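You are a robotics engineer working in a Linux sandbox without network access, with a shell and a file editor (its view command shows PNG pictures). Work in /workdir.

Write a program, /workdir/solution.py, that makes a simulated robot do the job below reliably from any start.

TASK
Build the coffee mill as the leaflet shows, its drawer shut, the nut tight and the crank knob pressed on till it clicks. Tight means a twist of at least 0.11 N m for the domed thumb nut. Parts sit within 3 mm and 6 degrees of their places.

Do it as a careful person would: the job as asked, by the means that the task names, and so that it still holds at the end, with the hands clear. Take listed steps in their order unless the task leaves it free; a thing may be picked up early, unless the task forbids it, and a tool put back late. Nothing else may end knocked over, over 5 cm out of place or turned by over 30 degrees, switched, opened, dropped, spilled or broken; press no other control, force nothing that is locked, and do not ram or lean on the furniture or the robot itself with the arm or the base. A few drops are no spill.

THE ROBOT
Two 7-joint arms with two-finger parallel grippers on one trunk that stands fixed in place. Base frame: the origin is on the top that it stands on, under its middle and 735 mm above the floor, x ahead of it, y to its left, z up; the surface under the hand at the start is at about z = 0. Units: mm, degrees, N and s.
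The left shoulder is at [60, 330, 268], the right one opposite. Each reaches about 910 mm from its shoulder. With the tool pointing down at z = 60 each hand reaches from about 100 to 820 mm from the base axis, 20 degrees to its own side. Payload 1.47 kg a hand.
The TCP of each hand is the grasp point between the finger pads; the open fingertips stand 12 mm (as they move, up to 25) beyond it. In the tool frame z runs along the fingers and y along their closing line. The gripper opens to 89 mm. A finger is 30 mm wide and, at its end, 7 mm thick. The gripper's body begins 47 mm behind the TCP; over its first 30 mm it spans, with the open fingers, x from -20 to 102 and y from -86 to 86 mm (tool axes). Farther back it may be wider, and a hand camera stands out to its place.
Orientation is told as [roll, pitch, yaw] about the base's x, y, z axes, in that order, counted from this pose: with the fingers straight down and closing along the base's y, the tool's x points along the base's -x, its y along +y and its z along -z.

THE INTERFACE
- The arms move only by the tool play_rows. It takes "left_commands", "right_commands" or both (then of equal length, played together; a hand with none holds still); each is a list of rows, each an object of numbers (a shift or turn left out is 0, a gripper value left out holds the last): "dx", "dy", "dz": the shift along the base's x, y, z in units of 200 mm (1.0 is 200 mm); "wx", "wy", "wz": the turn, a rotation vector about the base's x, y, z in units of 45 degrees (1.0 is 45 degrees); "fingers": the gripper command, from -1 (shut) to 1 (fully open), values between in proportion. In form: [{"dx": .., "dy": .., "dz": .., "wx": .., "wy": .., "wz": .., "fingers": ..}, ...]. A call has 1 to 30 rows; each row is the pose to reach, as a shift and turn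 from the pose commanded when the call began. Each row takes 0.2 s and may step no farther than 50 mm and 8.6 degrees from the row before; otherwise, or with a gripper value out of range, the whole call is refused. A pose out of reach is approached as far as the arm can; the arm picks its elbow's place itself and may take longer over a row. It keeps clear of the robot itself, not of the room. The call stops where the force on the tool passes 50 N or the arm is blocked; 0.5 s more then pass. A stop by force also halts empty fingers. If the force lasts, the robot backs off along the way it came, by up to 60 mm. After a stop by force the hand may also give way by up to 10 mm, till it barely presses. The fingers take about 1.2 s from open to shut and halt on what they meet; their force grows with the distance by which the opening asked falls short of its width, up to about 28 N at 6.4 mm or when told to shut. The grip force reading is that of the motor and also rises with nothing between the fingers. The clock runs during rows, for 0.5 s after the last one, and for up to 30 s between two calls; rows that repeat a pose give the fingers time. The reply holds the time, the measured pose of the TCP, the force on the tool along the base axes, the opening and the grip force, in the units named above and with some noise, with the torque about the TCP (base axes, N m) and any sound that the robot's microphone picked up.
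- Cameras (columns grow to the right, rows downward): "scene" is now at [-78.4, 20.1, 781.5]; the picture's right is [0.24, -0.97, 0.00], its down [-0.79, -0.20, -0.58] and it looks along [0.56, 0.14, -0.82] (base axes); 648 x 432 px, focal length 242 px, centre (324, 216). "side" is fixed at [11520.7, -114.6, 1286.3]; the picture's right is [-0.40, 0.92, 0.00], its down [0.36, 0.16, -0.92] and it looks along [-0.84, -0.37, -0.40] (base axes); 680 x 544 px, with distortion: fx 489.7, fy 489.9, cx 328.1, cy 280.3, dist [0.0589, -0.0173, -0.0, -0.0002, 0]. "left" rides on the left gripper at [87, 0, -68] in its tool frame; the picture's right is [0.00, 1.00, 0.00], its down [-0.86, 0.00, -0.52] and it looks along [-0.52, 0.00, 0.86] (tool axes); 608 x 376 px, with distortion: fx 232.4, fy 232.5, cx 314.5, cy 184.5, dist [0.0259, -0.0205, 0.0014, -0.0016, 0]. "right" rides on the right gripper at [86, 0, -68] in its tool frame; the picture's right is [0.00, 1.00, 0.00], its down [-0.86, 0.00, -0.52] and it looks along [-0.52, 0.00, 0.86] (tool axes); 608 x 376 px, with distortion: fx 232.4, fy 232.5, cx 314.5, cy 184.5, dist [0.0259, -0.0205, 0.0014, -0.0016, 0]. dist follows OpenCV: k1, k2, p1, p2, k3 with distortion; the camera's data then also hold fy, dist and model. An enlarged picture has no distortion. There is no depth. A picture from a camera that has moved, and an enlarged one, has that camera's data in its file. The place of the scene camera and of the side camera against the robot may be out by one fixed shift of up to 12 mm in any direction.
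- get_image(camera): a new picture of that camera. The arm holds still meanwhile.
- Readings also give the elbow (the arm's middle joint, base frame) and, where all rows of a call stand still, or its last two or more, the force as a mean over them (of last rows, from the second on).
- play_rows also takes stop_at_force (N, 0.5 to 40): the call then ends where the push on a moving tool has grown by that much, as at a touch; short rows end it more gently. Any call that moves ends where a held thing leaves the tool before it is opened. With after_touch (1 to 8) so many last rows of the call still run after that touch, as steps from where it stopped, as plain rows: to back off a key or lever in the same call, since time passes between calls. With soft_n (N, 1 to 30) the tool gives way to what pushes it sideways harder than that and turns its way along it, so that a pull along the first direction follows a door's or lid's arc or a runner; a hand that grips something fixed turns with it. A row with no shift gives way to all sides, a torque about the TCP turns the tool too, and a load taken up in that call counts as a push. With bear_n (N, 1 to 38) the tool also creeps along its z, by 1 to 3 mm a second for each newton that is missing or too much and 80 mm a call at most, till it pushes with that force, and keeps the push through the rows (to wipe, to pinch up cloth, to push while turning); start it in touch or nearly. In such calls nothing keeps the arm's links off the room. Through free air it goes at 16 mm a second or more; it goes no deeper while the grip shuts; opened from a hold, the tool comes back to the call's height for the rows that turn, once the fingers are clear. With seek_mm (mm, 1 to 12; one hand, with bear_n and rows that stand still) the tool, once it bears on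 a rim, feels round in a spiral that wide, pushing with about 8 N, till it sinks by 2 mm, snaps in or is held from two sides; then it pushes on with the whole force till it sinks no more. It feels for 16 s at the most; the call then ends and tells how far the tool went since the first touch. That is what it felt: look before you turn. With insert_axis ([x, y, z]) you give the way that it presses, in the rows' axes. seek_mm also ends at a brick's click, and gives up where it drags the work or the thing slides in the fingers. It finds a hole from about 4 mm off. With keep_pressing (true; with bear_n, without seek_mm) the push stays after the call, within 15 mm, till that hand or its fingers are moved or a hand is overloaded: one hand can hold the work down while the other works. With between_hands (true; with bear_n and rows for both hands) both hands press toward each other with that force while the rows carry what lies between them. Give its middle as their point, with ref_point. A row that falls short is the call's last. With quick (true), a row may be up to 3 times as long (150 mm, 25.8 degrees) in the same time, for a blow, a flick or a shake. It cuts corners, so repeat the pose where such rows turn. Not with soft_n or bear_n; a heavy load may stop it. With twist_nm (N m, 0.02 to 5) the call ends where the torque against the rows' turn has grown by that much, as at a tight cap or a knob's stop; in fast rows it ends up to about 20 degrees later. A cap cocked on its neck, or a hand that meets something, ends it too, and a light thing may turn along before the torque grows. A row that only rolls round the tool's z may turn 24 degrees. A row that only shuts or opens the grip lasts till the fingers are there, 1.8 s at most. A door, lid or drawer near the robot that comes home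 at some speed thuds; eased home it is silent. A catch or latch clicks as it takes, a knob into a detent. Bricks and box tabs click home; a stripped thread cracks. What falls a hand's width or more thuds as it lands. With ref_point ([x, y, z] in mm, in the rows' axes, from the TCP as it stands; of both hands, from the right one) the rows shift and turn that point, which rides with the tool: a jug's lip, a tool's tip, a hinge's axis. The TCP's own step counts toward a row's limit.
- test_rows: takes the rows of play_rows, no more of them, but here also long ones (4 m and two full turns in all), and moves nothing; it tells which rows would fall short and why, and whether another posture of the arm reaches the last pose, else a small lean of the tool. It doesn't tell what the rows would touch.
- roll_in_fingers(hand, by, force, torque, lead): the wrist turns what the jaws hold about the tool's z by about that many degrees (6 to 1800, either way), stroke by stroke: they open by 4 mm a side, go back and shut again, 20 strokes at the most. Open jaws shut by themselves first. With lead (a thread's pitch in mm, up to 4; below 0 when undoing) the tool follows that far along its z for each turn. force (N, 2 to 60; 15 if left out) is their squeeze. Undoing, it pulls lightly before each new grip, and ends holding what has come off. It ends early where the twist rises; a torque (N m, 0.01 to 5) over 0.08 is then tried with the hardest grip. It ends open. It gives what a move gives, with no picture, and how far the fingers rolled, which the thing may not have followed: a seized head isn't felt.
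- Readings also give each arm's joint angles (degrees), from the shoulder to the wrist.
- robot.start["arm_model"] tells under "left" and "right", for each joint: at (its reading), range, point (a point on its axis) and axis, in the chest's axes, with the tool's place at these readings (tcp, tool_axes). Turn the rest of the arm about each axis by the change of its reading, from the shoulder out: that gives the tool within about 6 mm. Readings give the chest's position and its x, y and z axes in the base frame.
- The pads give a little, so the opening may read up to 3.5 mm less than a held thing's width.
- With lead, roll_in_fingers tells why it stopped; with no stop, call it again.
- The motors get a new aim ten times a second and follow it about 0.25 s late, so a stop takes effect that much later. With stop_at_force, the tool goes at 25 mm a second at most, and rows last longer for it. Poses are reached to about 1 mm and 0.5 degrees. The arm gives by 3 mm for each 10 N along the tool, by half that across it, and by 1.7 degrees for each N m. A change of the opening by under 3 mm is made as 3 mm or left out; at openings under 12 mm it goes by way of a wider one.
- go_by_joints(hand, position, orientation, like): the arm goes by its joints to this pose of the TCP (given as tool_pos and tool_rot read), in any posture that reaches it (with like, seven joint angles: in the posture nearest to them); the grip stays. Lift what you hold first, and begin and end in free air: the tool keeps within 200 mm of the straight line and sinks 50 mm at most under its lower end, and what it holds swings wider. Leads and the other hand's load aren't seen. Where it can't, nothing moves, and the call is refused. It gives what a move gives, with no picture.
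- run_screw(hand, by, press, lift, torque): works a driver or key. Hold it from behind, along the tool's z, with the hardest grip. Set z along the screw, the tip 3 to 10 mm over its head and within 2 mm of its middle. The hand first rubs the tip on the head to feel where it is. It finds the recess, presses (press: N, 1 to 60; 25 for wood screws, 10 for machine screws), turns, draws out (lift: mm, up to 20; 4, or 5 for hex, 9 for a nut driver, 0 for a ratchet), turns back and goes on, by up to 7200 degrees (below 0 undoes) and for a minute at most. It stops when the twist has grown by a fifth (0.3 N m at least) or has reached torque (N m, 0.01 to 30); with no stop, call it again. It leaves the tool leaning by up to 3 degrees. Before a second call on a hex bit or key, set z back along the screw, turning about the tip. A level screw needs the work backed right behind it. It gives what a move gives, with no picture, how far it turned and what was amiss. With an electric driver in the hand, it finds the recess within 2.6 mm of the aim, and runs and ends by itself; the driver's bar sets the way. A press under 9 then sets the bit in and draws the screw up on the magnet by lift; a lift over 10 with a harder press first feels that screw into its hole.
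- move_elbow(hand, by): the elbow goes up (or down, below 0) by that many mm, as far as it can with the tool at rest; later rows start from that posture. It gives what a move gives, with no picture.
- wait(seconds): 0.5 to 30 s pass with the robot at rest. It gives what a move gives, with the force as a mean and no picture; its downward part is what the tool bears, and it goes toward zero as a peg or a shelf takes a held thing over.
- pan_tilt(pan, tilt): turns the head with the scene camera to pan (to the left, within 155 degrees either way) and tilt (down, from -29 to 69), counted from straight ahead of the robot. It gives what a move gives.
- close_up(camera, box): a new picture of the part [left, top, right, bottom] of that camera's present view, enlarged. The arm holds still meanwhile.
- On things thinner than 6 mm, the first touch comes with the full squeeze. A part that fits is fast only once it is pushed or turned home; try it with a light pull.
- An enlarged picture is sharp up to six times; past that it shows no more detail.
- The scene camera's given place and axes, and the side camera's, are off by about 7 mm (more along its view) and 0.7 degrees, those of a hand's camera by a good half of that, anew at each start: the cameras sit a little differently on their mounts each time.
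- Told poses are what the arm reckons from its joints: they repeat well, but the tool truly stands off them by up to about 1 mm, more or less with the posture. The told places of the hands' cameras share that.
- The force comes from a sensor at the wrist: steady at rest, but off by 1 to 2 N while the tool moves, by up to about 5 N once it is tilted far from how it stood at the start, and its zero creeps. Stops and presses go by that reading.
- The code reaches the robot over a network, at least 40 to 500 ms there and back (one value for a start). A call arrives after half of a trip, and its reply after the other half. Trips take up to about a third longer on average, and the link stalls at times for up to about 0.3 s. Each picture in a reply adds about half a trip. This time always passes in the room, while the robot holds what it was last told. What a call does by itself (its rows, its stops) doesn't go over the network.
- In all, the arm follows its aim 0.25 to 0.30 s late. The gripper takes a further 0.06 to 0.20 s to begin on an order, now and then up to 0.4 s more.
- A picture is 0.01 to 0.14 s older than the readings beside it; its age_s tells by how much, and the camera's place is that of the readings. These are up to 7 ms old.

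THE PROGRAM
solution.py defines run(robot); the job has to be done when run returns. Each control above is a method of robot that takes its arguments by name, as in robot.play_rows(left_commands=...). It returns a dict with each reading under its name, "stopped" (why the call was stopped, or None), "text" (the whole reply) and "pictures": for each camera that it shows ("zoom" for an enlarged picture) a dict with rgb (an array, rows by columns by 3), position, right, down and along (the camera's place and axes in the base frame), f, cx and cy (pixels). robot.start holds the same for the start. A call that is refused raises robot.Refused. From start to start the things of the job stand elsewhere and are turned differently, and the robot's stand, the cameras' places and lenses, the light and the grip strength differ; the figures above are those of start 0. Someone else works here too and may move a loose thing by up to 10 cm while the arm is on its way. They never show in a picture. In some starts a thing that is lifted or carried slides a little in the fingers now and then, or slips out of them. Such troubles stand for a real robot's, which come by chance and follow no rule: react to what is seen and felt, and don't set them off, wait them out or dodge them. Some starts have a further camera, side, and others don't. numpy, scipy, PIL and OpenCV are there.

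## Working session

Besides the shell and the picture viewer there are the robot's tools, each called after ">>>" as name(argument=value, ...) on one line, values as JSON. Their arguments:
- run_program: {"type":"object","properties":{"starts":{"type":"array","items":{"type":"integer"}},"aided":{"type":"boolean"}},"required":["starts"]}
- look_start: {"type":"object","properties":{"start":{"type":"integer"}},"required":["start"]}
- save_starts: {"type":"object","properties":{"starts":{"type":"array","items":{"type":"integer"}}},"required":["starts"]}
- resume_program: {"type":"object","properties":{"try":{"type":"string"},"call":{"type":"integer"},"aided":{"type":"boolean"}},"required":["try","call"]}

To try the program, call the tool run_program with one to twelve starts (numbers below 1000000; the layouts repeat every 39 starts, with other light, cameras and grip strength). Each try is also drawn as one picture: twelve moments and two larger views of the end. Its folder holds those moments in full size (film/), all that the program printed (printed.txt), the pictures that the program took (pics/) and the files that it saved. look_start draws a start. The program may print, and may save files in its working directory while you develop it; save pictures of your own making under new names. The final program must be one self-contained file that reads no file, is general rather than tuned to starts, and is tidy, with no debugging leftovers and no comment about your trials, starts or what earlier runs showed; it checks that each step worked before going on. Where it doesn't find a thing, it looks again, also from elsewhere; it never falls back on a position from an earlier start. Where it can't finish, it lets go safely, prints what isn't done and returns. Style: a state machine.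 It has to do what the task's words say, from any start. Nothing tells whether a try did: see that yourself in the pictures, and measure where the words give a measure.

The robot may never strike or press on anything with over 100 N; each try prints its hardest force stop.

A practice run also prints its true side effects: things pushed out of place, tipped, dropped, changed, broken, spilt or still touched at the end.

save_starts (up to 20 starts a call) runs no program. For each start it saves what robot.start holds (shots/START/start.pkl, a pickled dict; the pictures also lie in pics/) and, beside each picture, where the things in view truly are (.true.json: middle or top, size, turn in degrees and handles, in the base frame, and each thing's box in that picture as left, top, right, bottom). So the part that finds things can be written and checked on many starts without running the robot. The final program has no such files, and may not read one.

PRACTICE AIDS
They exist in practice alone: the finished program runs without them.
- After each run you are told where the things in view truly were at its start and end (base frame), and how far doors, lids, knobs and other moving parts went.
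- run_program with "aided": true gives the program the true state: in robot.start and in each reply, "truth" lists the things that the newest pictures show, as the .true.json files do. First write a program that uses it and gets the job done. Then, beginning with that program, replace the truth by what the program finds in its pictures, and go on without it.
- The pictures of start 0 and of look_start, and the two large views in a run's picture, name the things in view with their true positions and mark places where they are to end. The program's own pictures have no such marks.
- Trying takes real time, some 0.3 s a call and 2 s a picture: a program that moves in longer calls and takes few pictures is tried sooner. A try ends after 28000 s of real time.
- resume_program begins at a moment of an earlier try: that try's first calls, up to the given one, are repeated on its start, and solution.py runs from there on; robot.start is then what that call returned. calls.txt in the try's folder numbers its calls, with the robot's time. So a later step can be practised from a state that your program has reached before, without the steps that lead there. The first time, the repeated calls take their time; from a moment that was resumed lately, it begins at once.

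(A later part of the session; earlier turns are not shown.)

```bash
cd /workdir; cat src/f_vision.py
```

```text
# ---------------------------------------------------------------- pictures

LYING = (3, 3, 0.1, 0.1, 0.1, 5)
LEANING = (4, 4, 5, 12, 12, 6)


def sample(image, pixels):
    """The image's values at pixels of the shape (rows, columns, 2)."""
    return cv2.remap(image, pixels.astype(np.float32), None, cv2.INTER_LINEAR, borderMode=cv2.BORDER_REPLICATE)


def blurred(image, sigma):
    return cv2.GaussianBlur(image, (0, 0), sigma)


class Picture:
    """An undistorted picture, taken from `pose`. `screens` are shapes, with their poses, that may hide things."""

    def __init__(self, data, pose, screens=()):
        self.rgb, self.pose, self.screens = data['rgb'].astype(np.float32), pose, list(screens)
        self.focal, self.centre = data['f'], np.array([data['cx'], data['cy']]) - 0.5
        self.shades = blurred(np.sqrt(self.rgb + 4), 0.8)

    def project(self, points):
        local = carry(inverse(self.pose), points)
        return self.focal * local[..., :2] / np.maximum(local[..., 2:], 1) + self.centre

    def contains(self, pixels, margin=4):
        return ((pixels > margin) & (pixels < np.array(self.rgb.shape[1::-1]) - margin)).all(-1)

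    def scale(self, point):
        """Pixels to the millimetre at this point."""
        return self.focal / norm(point - self.pose[:3, 3])

    def shows(self, points):
        shown = self.contains(self.project(points))
        for shape, pose in self.screens:
            local, eye = carry(inverse(pose), points), carry(inverse(pose), self.pose[:3, 3])
            near = shown & (norm(np.cross(unit(local - eye), shape.middle - eye)) < shape.radius)
            if near.any():
                shown[near] = ~shape.hides(eye, local[near])
        return shown

    def covered(self, height):
        """The pixels that show a screen which stands higher than that."""
        cover = np.zeros(self.rgb.shape[:2], np.uint8)
        cover[0, 0] = 1
        for screen, pose in self.screens:
            for corners in (carry(pose, solid.corners) for solid in screen.solids):
                if corners[:, 2].max() > height:
                    cv2.fillConvexPoly(cover, cv2.convexHull(self.project(corners).astype(np.int32)), 1)
        return cover > 0

    def outline(self, shape, pose):
        """The samples of the outline that are in view, and the edges' runs there."""
        points, runs = shape.outline(carry(inverse(pose), self.pose[:3, 3]))
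        points, runs = carry(pose, points), runs @ pose[:3, :3].T
        shown = self.shows(points)
        return points[shown], runs[shown]

    def normals(self, points, runs):
        """The normals of these runs in the picture, and their lengths in pixels."""
        runs = self.project(points + runs / 2) - self.project(points - runs / 2)
        return unit(runs) @ [[0, -1], [1, 0]], norm(runs)

    def contrast(self, points, normals, lengths, reach):
        """The strength of the edge across each normal, at whole pixels from -reach to reach."""
        steps, tangents = np.arange(-reach - 1, reach + 2), normals @ [[0, 1], [-1, 0]]
        lines = self.project(points)[:, None] + normals[:, None] * steps[:, None]
        along = (tangents * np.maximum(lengths, 4)[:, None])[:, None]
        shades = np.mean([sample(self.shades, lines + share * along) for share in (-0.5, -0.25, 0, 0.25, 0.5)], 0)
        return norm(shades[:, 2:] - shades[:, :-2])

    @cached_property
    def tints(self):
        """Hue (red over green) and lightness against those of the felt, which is the greenest thing in view."""
        logs = np.log(blurred(self.rgb, 1.3) + 6)
        hue, light = logs[..., 0] - logs[..., 1], logs[..., 1]
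        felt = hue <= np.percentile(hue, 6)
        return np.dstack([hue - np.median(hue[felt]), light - np.median(light[felt])])

    @cached_property
    def whiteness(self):
        return np.log(blurred(self.rgb[..., 2], 1.0) + 20)

    def tone_map(self, tone):
        """How well each pixel suits a part of this tone; from 0 to 1."""
        hue, light = self.tints[..., 0], self.tints[..., 1]
        warm, dark = np.clip((hue - 0.12) / 0.1, 0, 1), np.clip((-light - 0.3) / 0.3, 0, 1)
        pale = warm * np.clip((0.6 - hue) / 0.15, 0, 1)
        return {'warm': warm, 'red': np.clip((hue - 0.4) / 0.15, 0, 1), 'dark': np.maximum(dark, 0.5 * pale),
                'steel': np.maximum(pale, 0.6 * dark)}[tone]

    def edge_maps(self, slack):
        """For eight directions of the normal, how clear an edge lies within `slack` pixels; from 0 to 1."""
        across, down = (cv2.Sobel(self.shades, -1, *order, scale=0.25) for order in ((1, 0), (0, 1)))
        disc, maps = cv2.getStructuringElement(cv2.MORPH_ELLIPSE, (2 * int(slack) + 1,) * 2), []
        offsets = np.mgrid[-6:7, -6:7]
        for angle in np.arange(8) * np.pi / 8:
            cos, sin = np.cos(angle), np.sin(angle)
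            streak = np.exp(-(offsets[1] * cos + offsets[0] * sin) ** 2 / 0.6 - (offsets ** 2).sum(0) / 18)
            normal, tangent = (norm(cv2.filter2D(slope, -1, streak / streak.sum()))
                               for slope in (across * cos + down * sin, down * cos - across * sin))
            clear = np.clip((normal - 1.5 * tangent - 0.3) / 0.9, 0, 1).astype(np.float32)
            maps.append(blurred(cv2.dilate(clear, disc), 0.4 + 0.4 * slack))
        return np.array(maps)

    def pixels(self, points, shifts):
        """Row and column of each point after each shift; the picture's corner stands for all that is outside."""
        local = carry(inverse(self.pose), points).astype(np.float32) + (shifts @ self.pose[:3, :3]).astype(np.float32)[:, None]
        columns, rows = (self.focal * local[..., i] / local[..., 2] + (self.centre[i] + 0.5) for i in (0, 1))
        inside = (rows >= 0) & (rows < self.rgb.shape[0]) & (columns >= 0) & (columns < self.rgb.shape[1])
        return (rows * inside).astype(int), (columns * inside).astype(int)

    def likeness(self, maps, points, runs, shifts):
        """How well the edge maps match an outline after each shift."""
        normals, lengths = self.normals(points, runs)
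        directions = np.round(heading(normals) / 22.5).astype(int) % 8
        return maps[(directions, *self.pixels(points, shifts))] @ lengths / (lengths.sum() + 1e-6)

    def mirror_likeness(self, pose, shifts):
        """How well the picture shows the nut's dome after each shift."""
        centre = carry(pose, DOME_CENTRE)
        view = unit(self.pose[:3, 3] - centre)
        side = unit(np.cross(view, X))
        axes = np.array([side, np.cross(view, side), view])
        return np.maximum(self.mirrored_felt(centre, axes, shifts), self.mirrored_lamps(centre, axes, shifts))

    def mirrored_felt(self, centre, axes, shifts):
        """A dome on the felt is green where it mirrors the felt, and only there."""
        disc = grid(*[np.linspace(-1.35, 1.35, 19)] * 2) @ axes[:2]
        disc, view = disc[norm(disc) < 1.36], axes[2]
        facing = np.sqrt(np.maximum(1 - norm(disc) ** 2, 0))
        rise = 2 * facing * (disc[:, 2] + facing * view[2]) - view[2]
        shines = np.clip(rise / 0.3 + 1.5, 0, 1)
        seen = np.clip((self.tints[..., 0][self.pixels(centre + DOME_RADIUS * disc, shifts)] - 0.15) / 0.12, 0, 1)
        return 1.1 * seen @ (shines / shines.sum() - (1 - shines) / (1 - shines).sum())

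    def mirrored_lamps(self, centre, axes, shifts):
        """Wherever a dome stands, it is whiter than all round it where it mirrors the ceiling."""
        spot = centre + DOME_RADIUS * unit(axes[2] + Z)
        circle = np.array([spin[:2, 0] for spin in over(Z, *range(0, 360, 30))]) @ axes[:2]
        inner, outer = (self.whiteness[self.pixels(spot + ring, shifts)]
                        for ring in (np.vstack([2.2 * circle[::2], 4.4 * circle[1::2]]), 12 * circle))
        peak = np.sort(inner, 1)[:, 6:].mean(1)
        return np.minimum(1.15 * (peak - outer.max(1)), 0.65 * (inner.mean(1) - outer.mean(1))).clip(max=0.85)

    def agreement(self, shape, pose):
        """The share of the visible outline that lies on edges of the picture; rare directions count for more."""
        points, runs = self.outline(shape, pose)
        normals, lengths = self.normals(points, runs)
        if not len(points):
            return 0.0
        near = int(0.35 * self.scale(pose[:3, 3])) + 1
        strength = self.contrast(points, normals, lengths, 3 * near + 2)
        on_edge = strength[:, 2 * near + 2:4 * near + 3].max(1)
        directions = np.round(heading(normals) / 45).astype(int) % 4
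        weights = lengths / np.sqrt(np.bincount(directions, lengths)[directions] + 1e-6)
        return np.clip((on_edge - 1.2 * np.median(strength, 1) - 0.1) / 0.4, 0, 1) @ weights / weights.sum()

    def edge_errors(self, shape, pose, reach):
        """How far the picture's edges lie off the outline, in pixels: the points, the errors, their weights and
        how they change with a shift of each point."""
        points, runs = self.outline(shape, pose)
        normals, lengths = self.normals(points, runs)
        if not len(points):
            return points, lengths, lengths, points
        reach = int(reach * self.scale(pose[:3, 3])) + 3
        strength = self.contrast(points, normals, lengths, reach)
        before, middle, after = strength[:, :-2], strength[:, 1:-1], strength[:, 2:]
        steps = np.arange(1 - reach, reach)
        peaks = np.where((middle > before) & (middle >= after), middle, 0)
        best = np.arange(len(points)), (np.minimum(peaks, 3) * np.exp(-(steps / reach) ** 2)).argmax(1)
        errors = steps[best[1]] + np.clip((before - after)[best] / (2 * (before - 2 * middle + after)[best] - 1e-9), -1, 1)
        weights = np.clip((peaks[best] - 0.25) / 1.2, 0, 1) * np.minimum(lengths / 8, 1)
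        local = carry(inverse(self.pose), points)
        slopes = np.c_[normals, -(normals * local[:, :2]).sum(1) / local[:, 2]] * self.focal / local[:, 2:]
        return points, errors, weights, slopes @ self.pose[:3, :3].T


def pose_rates(pose, points, slopes):
    """How edge errors change with a shift and a turn (degrees) of the pose along and about its own axes."""
    return np.hstack([slopes @ pose[:3, :3], np.radians(np.cross(points - pose[:3, 3], slopes)) @ pose[:3, :3]])


def robust_step(rates, errors, weights, spread, offset, width):
    """The change of the parameters that explains most errors, held to a prior that lies `offset` behind."""
    step, stiffness = np.zeros(len(spread)), 1 / np.square(spread)
    for _ in range(6):
        trust = weights / (1 + ((errors - rates @ step) / width) ** 2)
        step = np.linalg.solve(rates.T @ (rates * trust[:, None]) + np.diag(stiffness), rates.T @ (trust * errors) - stiffness * offset)
    return step


def fit(shape, pose, picture, spread, about=None, reaches=(2, 1.5, 1, 0.6, 0.4)):
    """Moves the shape onto the picture's edges. `spread` is how far it may be off, along and about the axes of `about`."""
    about = frame(carry(pose, shape.middle)) if about is None else about
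    within, moved = inverse(about) @ pose, np.zeros(6)
    for reach in reaches:
        points, errors, weights, slopes = picture.edge_errors(shape, about @ within, reach)
        width = 0.6 + 0.25 * reach * picture.scale(pose[:3, 3])
        step = robust_step(pose_rates(about, points, slopes), errors, weights, spread, moved, width)
        about, moved = about @ frame(step[:3], step[3:]), moved + step
    return about @ within


def seek(picture, shape, poses, shifts, spread, about=None):
    """The pose that fits best, sought at all shifts from each of the poses, and its agreement with the picture."""
    maps, found = picture.edge_maps(0.9 * picture.scale(poses[0][:3, 3])), []
    for pose in poses:
        points, runs = picture.outline(shape, pose)
        if len(points):
            every = slice(None, None, len(points) // 150 + 1)
            match = picture.likeness(maps, points[every], runs[every], shifts)
            found.append((match.max(), shifted(pose, shifts[match.argmax()])))
    fits = [fit(shape, pose, picture, spread, about) for _, pose in sorted(found, key=lambda entry: -entry[0])[:2]]
    return max([(pose, picture.agreement(shape, pose)) for pose in fits] or [(poses[0], 0.0)], key=lambda entry: entry[1])


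def seek_mirror(picture, shape, pose, reach):
    """Like `seek`, for the nut: it is found by what it mirrors. From close by its edges tell its place and attitude; they
    are faint when it stands."""
    shifts = square(reach, 0.5)
    match = picture.mirror_likeness(pose, shifts)
    pose = shifted(pose, shifts[match.argmax()])
    if match.max() < 0.55:
        return pose, 0.0
    yaws = [0] if abs(pose[2, 2]) > 0.9 else range(0, 360, 15)
    fitted, agreement = seek(picture, shape, [turned_about(pose, carry(pose, shape.middle), yaw * Z) for yaw in yaws], square(6, 1), LYING)
    if pose[2, 2] < 0.9:
        return fitted, agreement
    return (pose, min(match.max(), 1)) if picture.scale(pose[:3, 3]) < 5 else (fitted, min(agreement + 0.15, 1))


def resting(shape, turn, at, floor):
    """The pose in which the shape, so turned, lies on the floor with its middle over `at`."""
    pose = turn @ frame(-shape.middle)
    return shifted(pose, (at[0], at[1], floor - carry(pose, shape.corners)[:, 2].min()))


def grid(*axes):
    return np.stack(np.meshgrid(*axes, indexing='ij'), -1).reshape(-1, len(axes))


def square(reach, step, height=0.0):
    """Shifts over a level square, and up and down by `height`."""
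    steps, levels = (step * np.arange(-int(far / step), int(far / step) + 1) for far in (reach, height))
    return grid(steps, steps, levels)


def find_board(picture):
    """The board's pose, from its felt and the easel's place on it; and how well that fits, from 0 to 1."""
    xs, ys, near = np.arange(0, 1300, 5), np.arange(-800, 800, 5), np.arange(-520, 521, 5)
    pixels = picture.project(grid(xs, ys, [BOARD_HEIGHT])).reshape(len(xs), len(ys), 2)
    green = np.clip(2 - sample(picture.tints[..., 0], pixels) / 0.08, -1, 1) * picture.contains(pixels)
    found = []
    for yaw in range(0, 360, 2):
        local = carry(spun(-yaw * Z), grid(near, near, [0]))[:, :2]
        outside = box_distance(local, BOARD_HALF)
        easel = box_distance(local - ON_BOARD['easel'][:2, 3] - (0, 90), (212, 90)) < 0
        pattern = np.select([easel, outside < 0, outside < 40], [-1.0, 1.0, -1.0]) * np.where(outside > -40, 2, 1)
        match = cv2.filter2D(green, -1, pattern.reshape(len(near), -1) / np.abs(pattern).sum(), borderType=cv2.BORDER_CONSTANT)
        row, column = np.unravel_index(match.argmax(), match.shape)
        found.append((match.max(), xs[row], ys[column], yaw))
    match, x, y, yaw = max(found)
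    return frame((x, y, BOARD_HEIGHT), yaw * Z), match


def search(picture, part, turns, places, floor, count=3):
    """The likeliest poses, apart from each other, of a part that lies at one of the places in one of the turns."""
    shape, slack = part.shape, 1.6 * picture.scale(np.r_[places.mean(0), floor])
    maps = np.vstack([picture.edge_maps(slack), picture.tone_map(part.tone)[None]])
    maps[:, picture.covered(floor + (1 if part.is_mirror else 0.2))] = 0.3
    tiles, found = np.round(places / 90), []
    for tile in np.unique(tiles, axis=0):
        offsets = np.c_[places - 90 * tile, np.zeros(len(places))][(tiles == tile).all(1)]
        for turn in turns:
            pose = resting(part.shape, turn, 90 * tile, floor)
            suits = maps[8][picture.pixels(carry(pose, [shape.middle] if part.is_mirror else shape.skin[:30]), offsets)].mean(1)
            if suits.max() > 0.4:
                points, runs = shape.sketch(carry(inverse(pose), picture.pose[:3, 3]))
                shifts = offsets[suits > 0.4]
                match = picture.mirror_likeness(pose, shifts) if part.is_mirror else (
                    picture.likeness(maps, carry(pose, points), runs @ pose[:3, :3].T, shifts) * np.sqrt(suits[suits > 0.4]))
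                found.append((match.max(), shifted(pose, shifts[match.argmax()])))
    chosen = []
    for match, pose in sorted(found, key=lambda entry: -entry[0]):
        if len(chosen) < count and all(norm(carry(pose, shape.skin[0]) - carry(other, shape.skin[0])) > 12 for _, other in chosen):
            chosen.append((match, pose))
    return chosen
```

```bash
cd /workdir; cat src/i_job.py
```

```text
# ---------------------------------------------------------------- the job

class State(Enum):
    FIND_BOARD = auto()
    FIND_CASE = auto()
    SURVEY = auto()
    CHOOSE = auto()
    LOCATE = auto()
    PLAN = auto()
    PICK = auto()
    SET_ASIDE = auto()
    ALIGN = auto()
    INSERT = auto()
    CHECK = auto()
    SHUT = auto()
    TIGHTEN = auto()
    CLICK = auto()
    AIM = auto()
    RECOVER = auto()
    FINISH = auto()


STEPS = {'put in the drawer': 'drawer', 'shut the drawer': State.SHUT, 'set in the spindle': 'spindle',
         'put on the cone burr': 'cone', 'put on the ring burr': 'ring burr', 'put on the hopper': 'hopper',
         'put on the lid': 'lid', 'put on the setting ring': 'setting ring', 'put on the crank': 'crank',
         'put on the nut': 'nut', 'tighten the nut': State.TIGHTEN, 'put on the knob': 'knob',
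         'click the knob home': State.CLICK, 'turn the crank as the leaflet shows': State.AIM,
         'see that the drawer is still shut': State.SHUT}
MOST_ATTEMPTS = 10
STATIONS = [(x, -120, 0) for x in (-255, 0, 255)]
FAR_STATIONS = [(-330, 60, 0), (330, 60, 0), (-130, -300, 0), (130, -300, 0), (-400, -260, 0), (400, -260, 0)]
PECKS = [(0, 0), (1, 0), (-1, 0), (0, 0.9), (0, -0.9), (2, 0), (-2, 0), (1.2, 1.1), (-1.2, -1.1), (1.2, -1.1), (-1.2, 1.1), (3.2, 0), (-3.2, 0),
         (0, 1.9), (0, -1.9), (2.5, 1.2), (2.5, -1.2)]
TWIST = 0.17
THREAD_DEPTH = 6.0
CLICKED_HEIGHT = 43.7
SPINDLE_PLAY = 0.8


class Job:
    """The state machine. Each state has a method of its name, which returns the next state."""

    def __init__(self, robot):
        self.robot, self.bench = robot, Bench(table=np.eye(4))
        self.hands = [Hand(robot, side, self.bench) for side in ('left', 'right')]
        self.hand, self.helper = self.hands
        self.eye = self.planner = self.task = self.part = self.trouble = None
        self.todo, self.tries, self.is_surveyed = list(STEPS), Counter(), False
        self.built, self.last_seen, self.exits = {}, {}, {}

    def run(self, state=State.FIND_BOARD):
        while state:
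            try:
                state = getattr(self, state.name.lower())()
            except Trouble as trouble:
                self.trouble = trouble
                print(f'{state.name}: {trouble}')
                state = None if state is State.FINISH else self.again(State.RECOVER)
        print('Not done: ' + '; '.join(self.todo) if self.todo else 'The coffee mill is built.')

    @property
    def attempts(self):
        """How often the present step has been begun anew."""
        return self.tries[self.todo[0]]

    def again(self, state):
        """Counts one more attempt at the present step; gives the state, or FINISH after too many."""
        self.tries[self.todo[0]] += 1
        return state if self.attempts <= MOST_ATTEMPTS else State.FINISH

    # ------------------------------------------------------------ what is known

    def place_case(self, pose):
        self.bench.update({name: pose @ on_case for name, on_case in self.built.items()}, case=pose)

    def fix(self, name, pose):
        """Notes a part as built in."""
        self.bench[name], self.built[name] = pose, inverse(self.bench['case']) @ pose

    def forget(self, name):
        if name in self.bench:
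            self.last_seen[name] = middle_of(name, self.bench.pop(name))
        self.built.pop(name, None)

    def home(self, name):
        """Where the part belongs. The crank goes on pointing at the robot, where the other hand can hold it."""
        pose = self.bench['case'] @ PARTS[name].seat.pose
        if name == 'crank':
            return placed(spun(180 * Z), pose[:3, 3])
        return self.bench['crank'] @ inverse(PARTS['crank'].seat.pose) @ PARTS[name].seat.pose if name == 'knob' else pose

    def least_agreement(self):
        """What a measurement of the part has to reach to be trusted; the more attempts have failed, the less."""
        return max(PARTS[self.part].clarity - 0.1 * (self.attempts // 3), 0.45)

    def see_case(self):
        """Measures the case from where the hand is, if it shows from there."""
        if self.eye.sees_case():
            pose, agreement = self.eye.case(8, 4)
            if agreement < 0.5:
                raise CaseMoved('the case is not where it was')
            self.place_case(pose)

    def see_spindle(self):
        pose, agreement = self.eye.spindle(self.home('spindle'), 6.5)
        if agreement < 0.4:
            raise Trouble('the spindle is not seen in the case')
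        self.fix('spindle', pose)

    def see_crank(self):
        """Measures the crank on the spindle, and moves what rides on it along."""
        level = placed(spun(heading(self.bench['crank'][:3, 0]) * Z), self.home('crank')[:3, 3])
        for turn in (9, 180):
            pose, agreement = self.eye.crank(level, turn, 'tighten the nut' in self.todo)
            if agreement > 0.5:
                self.turn_crank(pose)
                return
        raise Trouble('the crank is not seen on the spindle')

    def turn_crank(self, pose):
        change = pose @ inverse(self.bench['crank'])
        for name in self.built.keys() & {'crank', 'nut', 'knob'}:
            self.fix(name, change @ self.bench[name])

    def view_mill(self, point, distance, direction):
        """Looks at this point of the case's frame, along this direction of it."""
        case = self.bench['case']
        self.hand.face(carry(case, point), distance, case[:3, :3] @ direction)
        self.see_case()

    def view_crank(self):
        self.view_mill(SPINDLE_TIP + 70 * Z, 240, (0.3 * np.sin(self.attempts), 0.2, -1))
        self.see_crank()

    def see_seated(self, name, sunk=0.0):
        """Looks at a part on the mill, from up to three sides. Gives how far it stands out of its home, or None."""
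        seat = PARTS[name].seat
        middle = carry(inverse(self.bench['case']), middle_of(name, self.home(name)))
        for x, y in ((0, 1), (0.8, 0.6), (-0.8, 0.6)):
            self.view_mill(middle + 50 * seat.is_level * seat.back, 230, (x, y, -1.2 if seat.is_level else -0.55))
            home = shifted(self.home(name), -sunk * Z)
            pose, agreement = self.eye.seated(name, home)
            if agreement > 0.62:
                self.fix(name, pose)
                return carry(inverse(home), pose[:3, 3]) @ seat.back
        return None

    # ------------------------------------------------------------ moves in tight places

    def reach_in(self, hand, pose, gap, slack=2.0):
        """Goes from the stand-off to the pose, with the fingers open and ready to stop at a touch."""
        self.exits[hand] = pose @ frame(-STAND_OFF * Z)
        hand.move(self.exits[hand], gap=gap)
        if hand.feel(pose, 5, 5) and norm(hand.pose[:3, 3] - pose[:3, 3]) > slack:
            raise Trouble('the fingers met something on their way in')

    def let_go(self, hand, gap):
        hand.load = None
        hand.grip(gap)
        self.exits[hand] = hand.goal @ frame(-STAND_OFF * Z)
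        self.back_out(hand)

    def back_out(self, hand):
        if hand in self.exits:
            hand.move(self.exits.pop(hand), step=25)

    def from_above(self, point, gap, names, turn=0.0):
        """The best upright tool pose with the fingertips at this point, that can also roll on by `turn`."""
        poses = np.array([placed(pointing_down(yaw), point + finger_reach(gap) * Z) for yaw in range(0, 360, 10)])
        joints, _ = self.hand.chain.upright(poses)
        return self.hand.choose(poses, gap + 14, names, np.abs(joints[:, 6] - turn / 2) / 10)

    # ------------------------------------------------------------ states that look

    def find_board(self):
        for hand in self.hands:
            hand.park()
        for pan, tilt in ((0, 53), (20, 48), (-20, 48), (0, 62), (0, 40)):
            self.robot.pan_tilt(pan=pan, tilt=tilt)
            data = self.robot.get_image(camera='scene')['pictures']['scene']
            pose = np.vstack([np.column_stack([data[key] for key in ('right', 'down', 'along', 'position')]), (0, 0, 0, 1)])
            board, match = find_board(Picture(data, pose))
            if match > 0.3:
                self.bench.update({name: board @ on_board for name, on_board in ON_BOARD.items()})
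                self.hand, self.helper = self.hands[::1 if self.bench['case'][1, 3] > 0 else -1]
                self.eye, self.planner = Eye(self.hand), Planner(self.hand, self.built)
                return State.FIND_CASE
        raise Trouble('the board is not in view')

    def find_case(self):
        for direction in ((0, 0.3, -1), (0.5, 0.3, -1), (-0.5, 0.3, -1)):
            case = self.bench['case']
            self.hand.face(carry(case, CASE_HEIGHT * Z), 330, case[:3, :3] @ direction)
            if not self.eye.is_calibrated and not self.eye.calibrate():
                continue
            for reach, turn in ((30, 6), (120, 44)):
                pose, agreement = self.eye.case(reach, turn)
                if agreement > 0.55:
                    self.place_case(pose)
                    return State.CHOOSE if self.is_surveyed else State.SURVEY
        raise CaseMoved('the case was not found')

    def survey(self):
        """Finds the loose parts. The board is set by the case while that stands in its place."""
        board = self.bench['case'] @ inverse(ON_BOARD['case'])
        if norm((board - self.bench['board'])[:3, 3]) < 30 and norm(turn_between(board, self.bench['board'])) < 5:
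            self.bench.update({name: board @ on_board for name, on_board in ON_BOARD.items()})
        self.last_seen = self.eye.survey([self.eye.overview(point) for point in carry(self.bench['board'], STATIONS)])
        self.is_surveyed = True
        return State.CHOOSE

    def locate(self):
        """Looks for one part, in any attitude: first where it was last seen, then everywhere."""
        name = self.part
        self.forget(name)
        near = self.last_seen.pop(name, self.bench['case'][:3, 3]) * (1, 1, 0)
        points = [point for group in (STATIONS, FAR_STATIONS)
                  for point in sorted(carry(self.bench['board'], group), key=lambda point: norm(point - near))]
        best, most = None, 0.55
        for point, may_lean in [(near, False), (near, True)] + [(point, self.attempts > 2) for point in points]:
            with suppress(Trouble):
                pose, agreement = self.eye.find(name, point, may_lean)
                if agreement > most:
                    best, most = pose, agreement
            if most > (PARTS[name].clarity + 0.74) / 2:
                break
        if best is None:
            self.tries[self.todo[0]] += 2
            raise Trouble(f'the {name} was not found')
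        self.bench[name] = best
        return State.PLAN

    # ------------------------------------------------------------ states that move a part

    def choose(self):
        if not self.todo:
            return State.FINISH
        step = STEPS[self.todo[0]]
        return step if isinstance(step, State) else State.PLAN

    def step_done(self):
        print('Done:', self.todo.pop(0))
        return State.CHOOSE

    def plan(self):
        """Takes the next part to the mill if it can; else it first moves that part, or one that is in the way."""
        name = STEPS[self.todo[0]]
        for self.part in (name, *self.last_seen):
            if self.part not in self.bench:
                return State.LOCATE
        self.task, tried = self.planner.to_mill(name, self.home(name)) or self.planner.aside(name), {name}
        while self.task and set(self.task.blockers) - tried:
            blocker = next(other for other in self.task.blockers if other not in tried)
            tried.add(blocker)
            self.task = self.planner.aside(blocker) or self.task
        if not self.task:
            self.forget(name)
            raise Trouble(f'no grasp was found for the {name}')
        self.part = self.task.name
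        return State.PICK

    def pick(self):
        hand, task, name = self.hand, self.task, self.part
        planned = self.bench[name] @ task.grasp
        hand.grip(task.opening)
        hand.travel(planned @ frame(-STAND_OFF * Z))
        pose, agreement = self.eye.loose(name, self.bench[name], 8)
        if agreement < self.least_agreement():
            self.forget(name)
            raise Trouble(f'the {name} is not as it was seen')
        self.bench[name], grasp = pose, pose @ task.grasp
        if norm(grasp[:3, 3] - planned[:3, 3]) > 10 or norm(turn_between(planned, grasp)) > 8:
            raise Trouble(f'the {name} lies otherwise than it seemed')
        self.forget(name)
        self.planner.failed.append(grasp)
        self.reach_in(hand, grasp, task.opening)
        hand.settle(grasp, 1.0)
        hand.grip(0)
        if not max(0.45 * task.width, task.width - (5 if task.is_final else 15)) < hand.gap < task.width + 3:
            raise Trouble(f'the fingers closed to {hand.gap} mm on the {name}')
        self.planner.failed.pop()
        hand.load, hand.load_pose, hand.load_gap = name, inverse(grasp) @ pose, hand.gap
        self.exits[hand] = hand.lifted(grasp)
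        if hand.feel(self.exits[hand], 5, 5):
            hand.feel(grasp, 5)
            self.let_go(hand, task.opening)
            raise Trouble(f'the {name} is caught on something')
        del self.exits[hand]
        return State.ALIGN if task.is_final else State.SET_ASIDE

    def see_load(self):
        pose, agreement = self.eye.load()
        if agreement < self.least_agreement() - 0.1:
            raise Trouble(f'the {self.part} is not seen well in the fingers')
        self.hand.load_pose = pose

    def set_aside(self, height=45):
        hand, place = self.hand, self.task.place
        tool = shifted(place @ inverse(hand.load_pose), height * Z)
        hand.travel(tool)
        self.exits[hand] = tool
        hand.feel(shifted(tool, -(height + 6) * Z), 3, 2.5)
        self.bench[hand.load] = place
        self.let_go(hand, self.task.opening)
        return State.LOCATE

    def tool_for(self, height):
        """The tool pose that has the held part this far before its home, in line with its guide."""
        name, seat, home = self.part, PARTS[self.part].seat, self.home(self.part)
        pose = placed(self.task.place, home[:3, 3]) if PARTS[name].is_round else home
        if seat.guide == 'spindle':
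            off_axis = (carry(self.bench['spindle'], SPINDLE_TIP - 5 * Z) - home[:3, 3]) * (1, 1, 0)
            share = np.interp(height, (self.task.lift + 8, seat.entry - 18), (0, 1)) if seat.centred else 1
            pose = shifted(pose, share * off_axis)
        if seat.guide == 'crank':
            pose = shifted(pose, (carry(self.bench['crank'], PIN_TIP) - home[:3, 3]) * (1, 1, 0))
        if name == 'crank':
            pose = pose @ spun(wrapped(heading(self.bench['spindle'][:3, 0]), 90) * Z)
        return shifted(pose, height * self.way_out()) @ inverse(self.hand.load_pose)

    def way_out(self):
        return self.bench['case'][:3, :3] @ PARTS[self.part].seat.back

    def align(self):
        """Measures the held part and its guide from where the camera sees both, and brings the part before the guide."""
        hand, seat = self.hand, PARTS[self.part].seat
        hover = self.tool_for(seat.arrive)
        eye = (hover @ self.eye.mount)[:3, 3]
        forward = unit((hover[:3, 3] - eye) * (1, 1, 0))
        shifts = grid(np.arange(-160, 121, 20), np.arange(-120, 121, 40), (0, 30, 70, 120)) @ [forward, np.cross(forward, Z), Z]
        poses = np.array([shifted(hover, shift) for shift in shifts])
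        slant = from_vertical(eye + shifts - carry(self.bench[seat.guide], LANDMARKS[seat.guide]).mean(0))
        costs = 150 * (1 - self.eye.share_in_view(poses, seat.guide)) + 0.5 * slant + 0.1 * norm(shifts)
        costs += hand.toll(*hand.chain.upright(poses))
        hand.travel(*poses[np.argsort(costs)[:4]])
        self.see_load()
        self.see_case()
        if seat.guide == 'spindle':
            self.see_spindle()
        if seat.guide == 'crank':
            self.see_crank()
        hand.travel(self.tool_for(seat.arrive))
        return State.INSERT

    def insert(self):
        """Feels the part into its home; where it catches, it draws back a little and tries to the side."""
        hand, seat, lift, out = self.hand, PARTS[self.part].seat, self.task.lift, self.way_out()
        self.exits[hand] = self.tool_for(seat.arrive)
        across = hand.goal[:3, 1] - (hand.goal[:3, 1] @ out) * out
        sides = np.array([np.cross(unit(across), out), unit(across)])
        sides[0] *= np.sign(sides[0, 2]) if seat.is_level else 1
        if hand.feel(self.tool_for(seat.entry + 5), 5, 5):
            raise Trouble(f'the {self.part} met something above its place')
        centre, caught_at, pecks = np.zeros(3), seat.entry + 2, list(PECKS)
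        while pecks:
            offset = centre + pecks.pop(0) @ sides
            start, end = caught_at + 3, lift if lift else -4
            way = [shifted(self.tool_for(height), offset) for height in np.linspace(start, end, int((start - end) / 2) + 1)]
            hand.settle(way[0], 0.6 if start < seat.entry else 1.4)
            touched = hand.play(way[1:], stop_at_force=4)
            height = (hand.pose[:3, 3] - self.tool_for(0)[:3, 3]) @ out
            if not touched or height < min(lift + 2 if lift else seat.past, caught_at - 1.5):
                break
            hand.move(shifted(hand.goal, 3 * out))
            if height < caught_at - 4:
                centre, pecks = offset, PECKS[1:]
            caught_at = height
        else:
            raise Trouble(f'the {self.part} caught {caught_at:.0f} mm before its place')
        home = shifted(hand.goal @ hand.load_pose, -height * out)
        if self.part == 'crank':
            turn = wrapped(180 - heading(home[:3, 0])) * Z
            hand.move(*(turned_about(hand.goal, home[:3, 3], share * turn) for share in np.linspace(0, 1, 9)[1:]))
            home = turned_about(home, home[:3, 3], turn)
        self.fix(self.part, shifted(home, height * out) if seat.is_level else home)
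        self.let_go(hand, self.task.opening)
        return State.CHECK

    def check(self):
        """Sees whether the part sits in its place; if not, it is a loose part again."""
        name, seat = self.part, PARTS[self.part].seat
        allowed = seat.let_go[1] + 8 if seat.is_level else 12 if name == 'knob' else 3.5
        stands_out = self.see_seated(name)
        if stands_out is None:
            self.forget(name)
            raise Trouble(f'the {name} is not seen on the mill')
        if stands_out > allowed:
            del self.built[name]
            raise Trouble(f'the {name} has not gone home')
        return self.step_done()

    # ------------------------------------------------------------ states that fasten

    def shut(self):
        """Pushes the drawer by its knob with the closed fingers, till a picture shows it home."""
        hand, stands_out = self.hand, self.see_seated('drawer')
        if stands_out is None:
            raise Trouble('the drawer is not seen in the case')
        if stands_out < 1.8:
            return self.step_done()
        home = self.home('drawer')
        out = -home[:3, 1]
        end = placed(pointing_down(heading(out) + 180), carry(home, DRAWER_KNOB) + 15 * out + (finger_reach(0) - 12) * Z)
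        start = shifted(end, (stands_out + 10) * out)
        hand.grip(0)
        hand.travel(start @ frame(-STAND_OFF * Z))
        self.reach_in(hand, start, 0)
        hand.move(shifted(end, min(stands_out, 12) * out), step=4, stop_at_force=4) or hand.feel(shifted(end, -3 * out), 3, 1.5)
        self.fix('drawer', home)
        hand.move(shifted(hand.goal, 12 * out))
        self.let_go(hand, 40)
        return self.again(State.SHUT)

    def over_nut(self, turn=0.0):
        """Brings the open fingers round the nut."""
        rest = self.bench.keys() - {'nut'}
        pose = self.from_above(self.bench['nut'][:3, 3] + 4 * Z, 22, rest, turn)
        self.hand.grip(40)
        self.hand.travel(pose @ frame(-STAND_OFF * Z))
        return pose

    def tighten(self):
        """One hand holds the crank's end as a loose fork, the other rolls the nut down."""
        hand, helper = self.hand, self.helper
        self.view_crank()
        hand.park()
        crank = self.bench['crank']
        end = carry(crank, (CRANK_ARM + 2, 0, 0))
        forks = np.array([placed(pointing_down(heading(crank[:3, 0]) + 180 + yaw, tilt), end) @ frame(-8 * Z)
                          for yaw in range(-30, 31, 10) for tilt in (52, 62, 72)])
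        fork = helper.choose(forks, 50, None, norm(turn_between(forks[10], forks)) / 6)
        helper.grip(50)
        helper.travel(fork @ frame(-STAND_OFF * Z))
        self.reach_in(helper, fork, 50)
        helper.grip(23)
        self.bench['other hand'] = helper.pose
        self.reach_in(hand, self.over_nut(), 40)
        for _ in range(6):
            hand.roll(1800, force=15, torque=TWIST, lead=1)
            if 'rose to the torque' in hand.text:
                break
        else:
            raise Trouble('the nut does not get tight')
        self.fix('nut', crank @ frame(8 * Z))
        self.release_crank()
        stands_out = self.see_seated('nut', THREAD_DEPTH)
        if stands_out is None or stands_out > THREAD_DEPTH / 2:
            raise Trouble('the nut is not seen down on the crank')
        return self.step_done()

    def release_crank(self):
        self.hand.grip(40)
        self.back_out(self.hand)
        self.hand.park()
        self.bench.pop('other hand', None)
        self.let_go(self.helper, 50)
        self.helper.park()

    def click(self):
        """Squeezes the knob and the crank's end together, so that the loose case takes no force."""
        hand = self.hand
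        self.view_crank()
        middle = carry(self.bench['crank'], PIN_TIP) * (1, 1, 0) + (self.home('crank')[2, 3] + CLICKED_HEIGHT / 2) * Z
        poses = np.array([placed(pointing_down(yaw, 90) @ spun(side * Z), middle) @ frame(-8 * Z)
                          for yaw in range(0, 360, 10) for side in (-90, 90)])
        pose = hand.choose(poses, 80)
        hand.grip(80)
        hand.travel(pose @ frame(-STAND_OFF * Z))
        self.reach_in(hand, pose, 80)
        hand.grip(50)
        hand.grip(0)
        clicked = 'snap' in hand.text or 'click' in hand.text or abs(hand.gap - CLICKED_HEIGHT) < 0.5
        is_missing = hand.gap < CLICKED_HEIGHT - 5
        self.let_go(hand, 80)
        if is_missing:
            self.forget('knob')
            self.todo.insert(0, 'put on the knob')
            raise Trouble('the knob is not on its pin')
        if not clicked:
            raise Trouble('the knob did not click')
        return self.step_done()

    def aim(self):
        """Takes the tight nut, turns the crank till it points along the case's x, and sets the spindle upright."""
        hand = self.hand
        self.view_crank()
        case, crank = self.bench['case'], self.bench['crank']
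        turn = wrapped(heading(case[:3, 0]) - heading(crank[:3, 0]) + 90) - 90
        lean = (crank - case)[:3, 3] * (1, 1, 0)
        if max(abs(turn), norm(lean)) < 1.1 + 0.3 * self.attempts:
            return self.step_done()
        nut = self.over_nut(turn)
        self.reach_in(hand, nut, 40)
        hand.grip(0)
        hand.move(*(turned_about(nut, nut[:3, 3], share * turn * Z) for share in (1 / 3, 2 / 3, 1)))
        hand.settle(shifted(hand.goal, -lean - SPINDLE_PLAY * case[:3, 0]), 0.6)
        self.turn_crank(shifted(turned_about(crank, nut[:3, 3], turn * Z), -lean))
        self.let_go(hand, 40)
        return self.again(State.AIM)

    # ------------------------------------------------------------ states that clear up

    def free_hands(self):
        if self.helper in self.exits:
            self.release_crank()
        if self.hand in self.exits and not self.hand.load:
            self.hand.grip(min(self.hand.gap + 10, FULL_GAP))
        self.back_out(self.hand)

    def recover(self):
        """Gets the hands free, and goes on from what is known."""
        hand = self.hand
        if 'case' not in self.bench:
            return State.FIND_BOARD
        if isinstance(self.trouble, Slipped):
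            self.last_seen[hand.load], hand.load = hand.pose[:3, 3], None
            hand.grip(self.task.opening)
            self.back_out(hand)
            near_home = norm((self.last_seen[self.part] - self.home(self.part)[:3, 3])[:2]) < 50
            return State.CHECK if self.task.is_final and near_home else State.LOCATE
        self.free_hands()
        if hand.load:
            self.task.setbacks += 1
            if self.task.is_final and self.task.setbacks < 3 and not isinstance(self.trouble, (CaseMoved, Twisted)):
                return State.ALIGN
            self.put_down()
        return State.FIND_CASE if isinstance(self.trouble, CaseMoved) else State.CHOOSE

    def put_down(self):
        """Sets the held part on a free spot, with the hand tilted as it was when it took it."""
        hand, task = self.hand, self.task
        turn, spots = placed(task.origin @ task.grasp @ hand.load_pose, (0, 0, 0)), self.planner.free_spots(hand.load)
        places = np.array([resting(SHAPES[hand.load], spin @ turn, spots[task.setbacks % len(spots)], BOARD_HEIGHT) for spin in SPINS])
        task.place = hand.choose(places @ inverse(hand.load_pose), task.opening, self.bench.keys() - set(GROUND)) @ hand.load_pose
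        self.set_aside(100)
        self.forget(task.name)

    def finish(self):
        """Puts down what is still held and takes the hands away."""
        self.free_hands()
        if self.hand.load:
            self.put_down()
        self.hand.park()


def run(robot):
    Job(robot).run()
```

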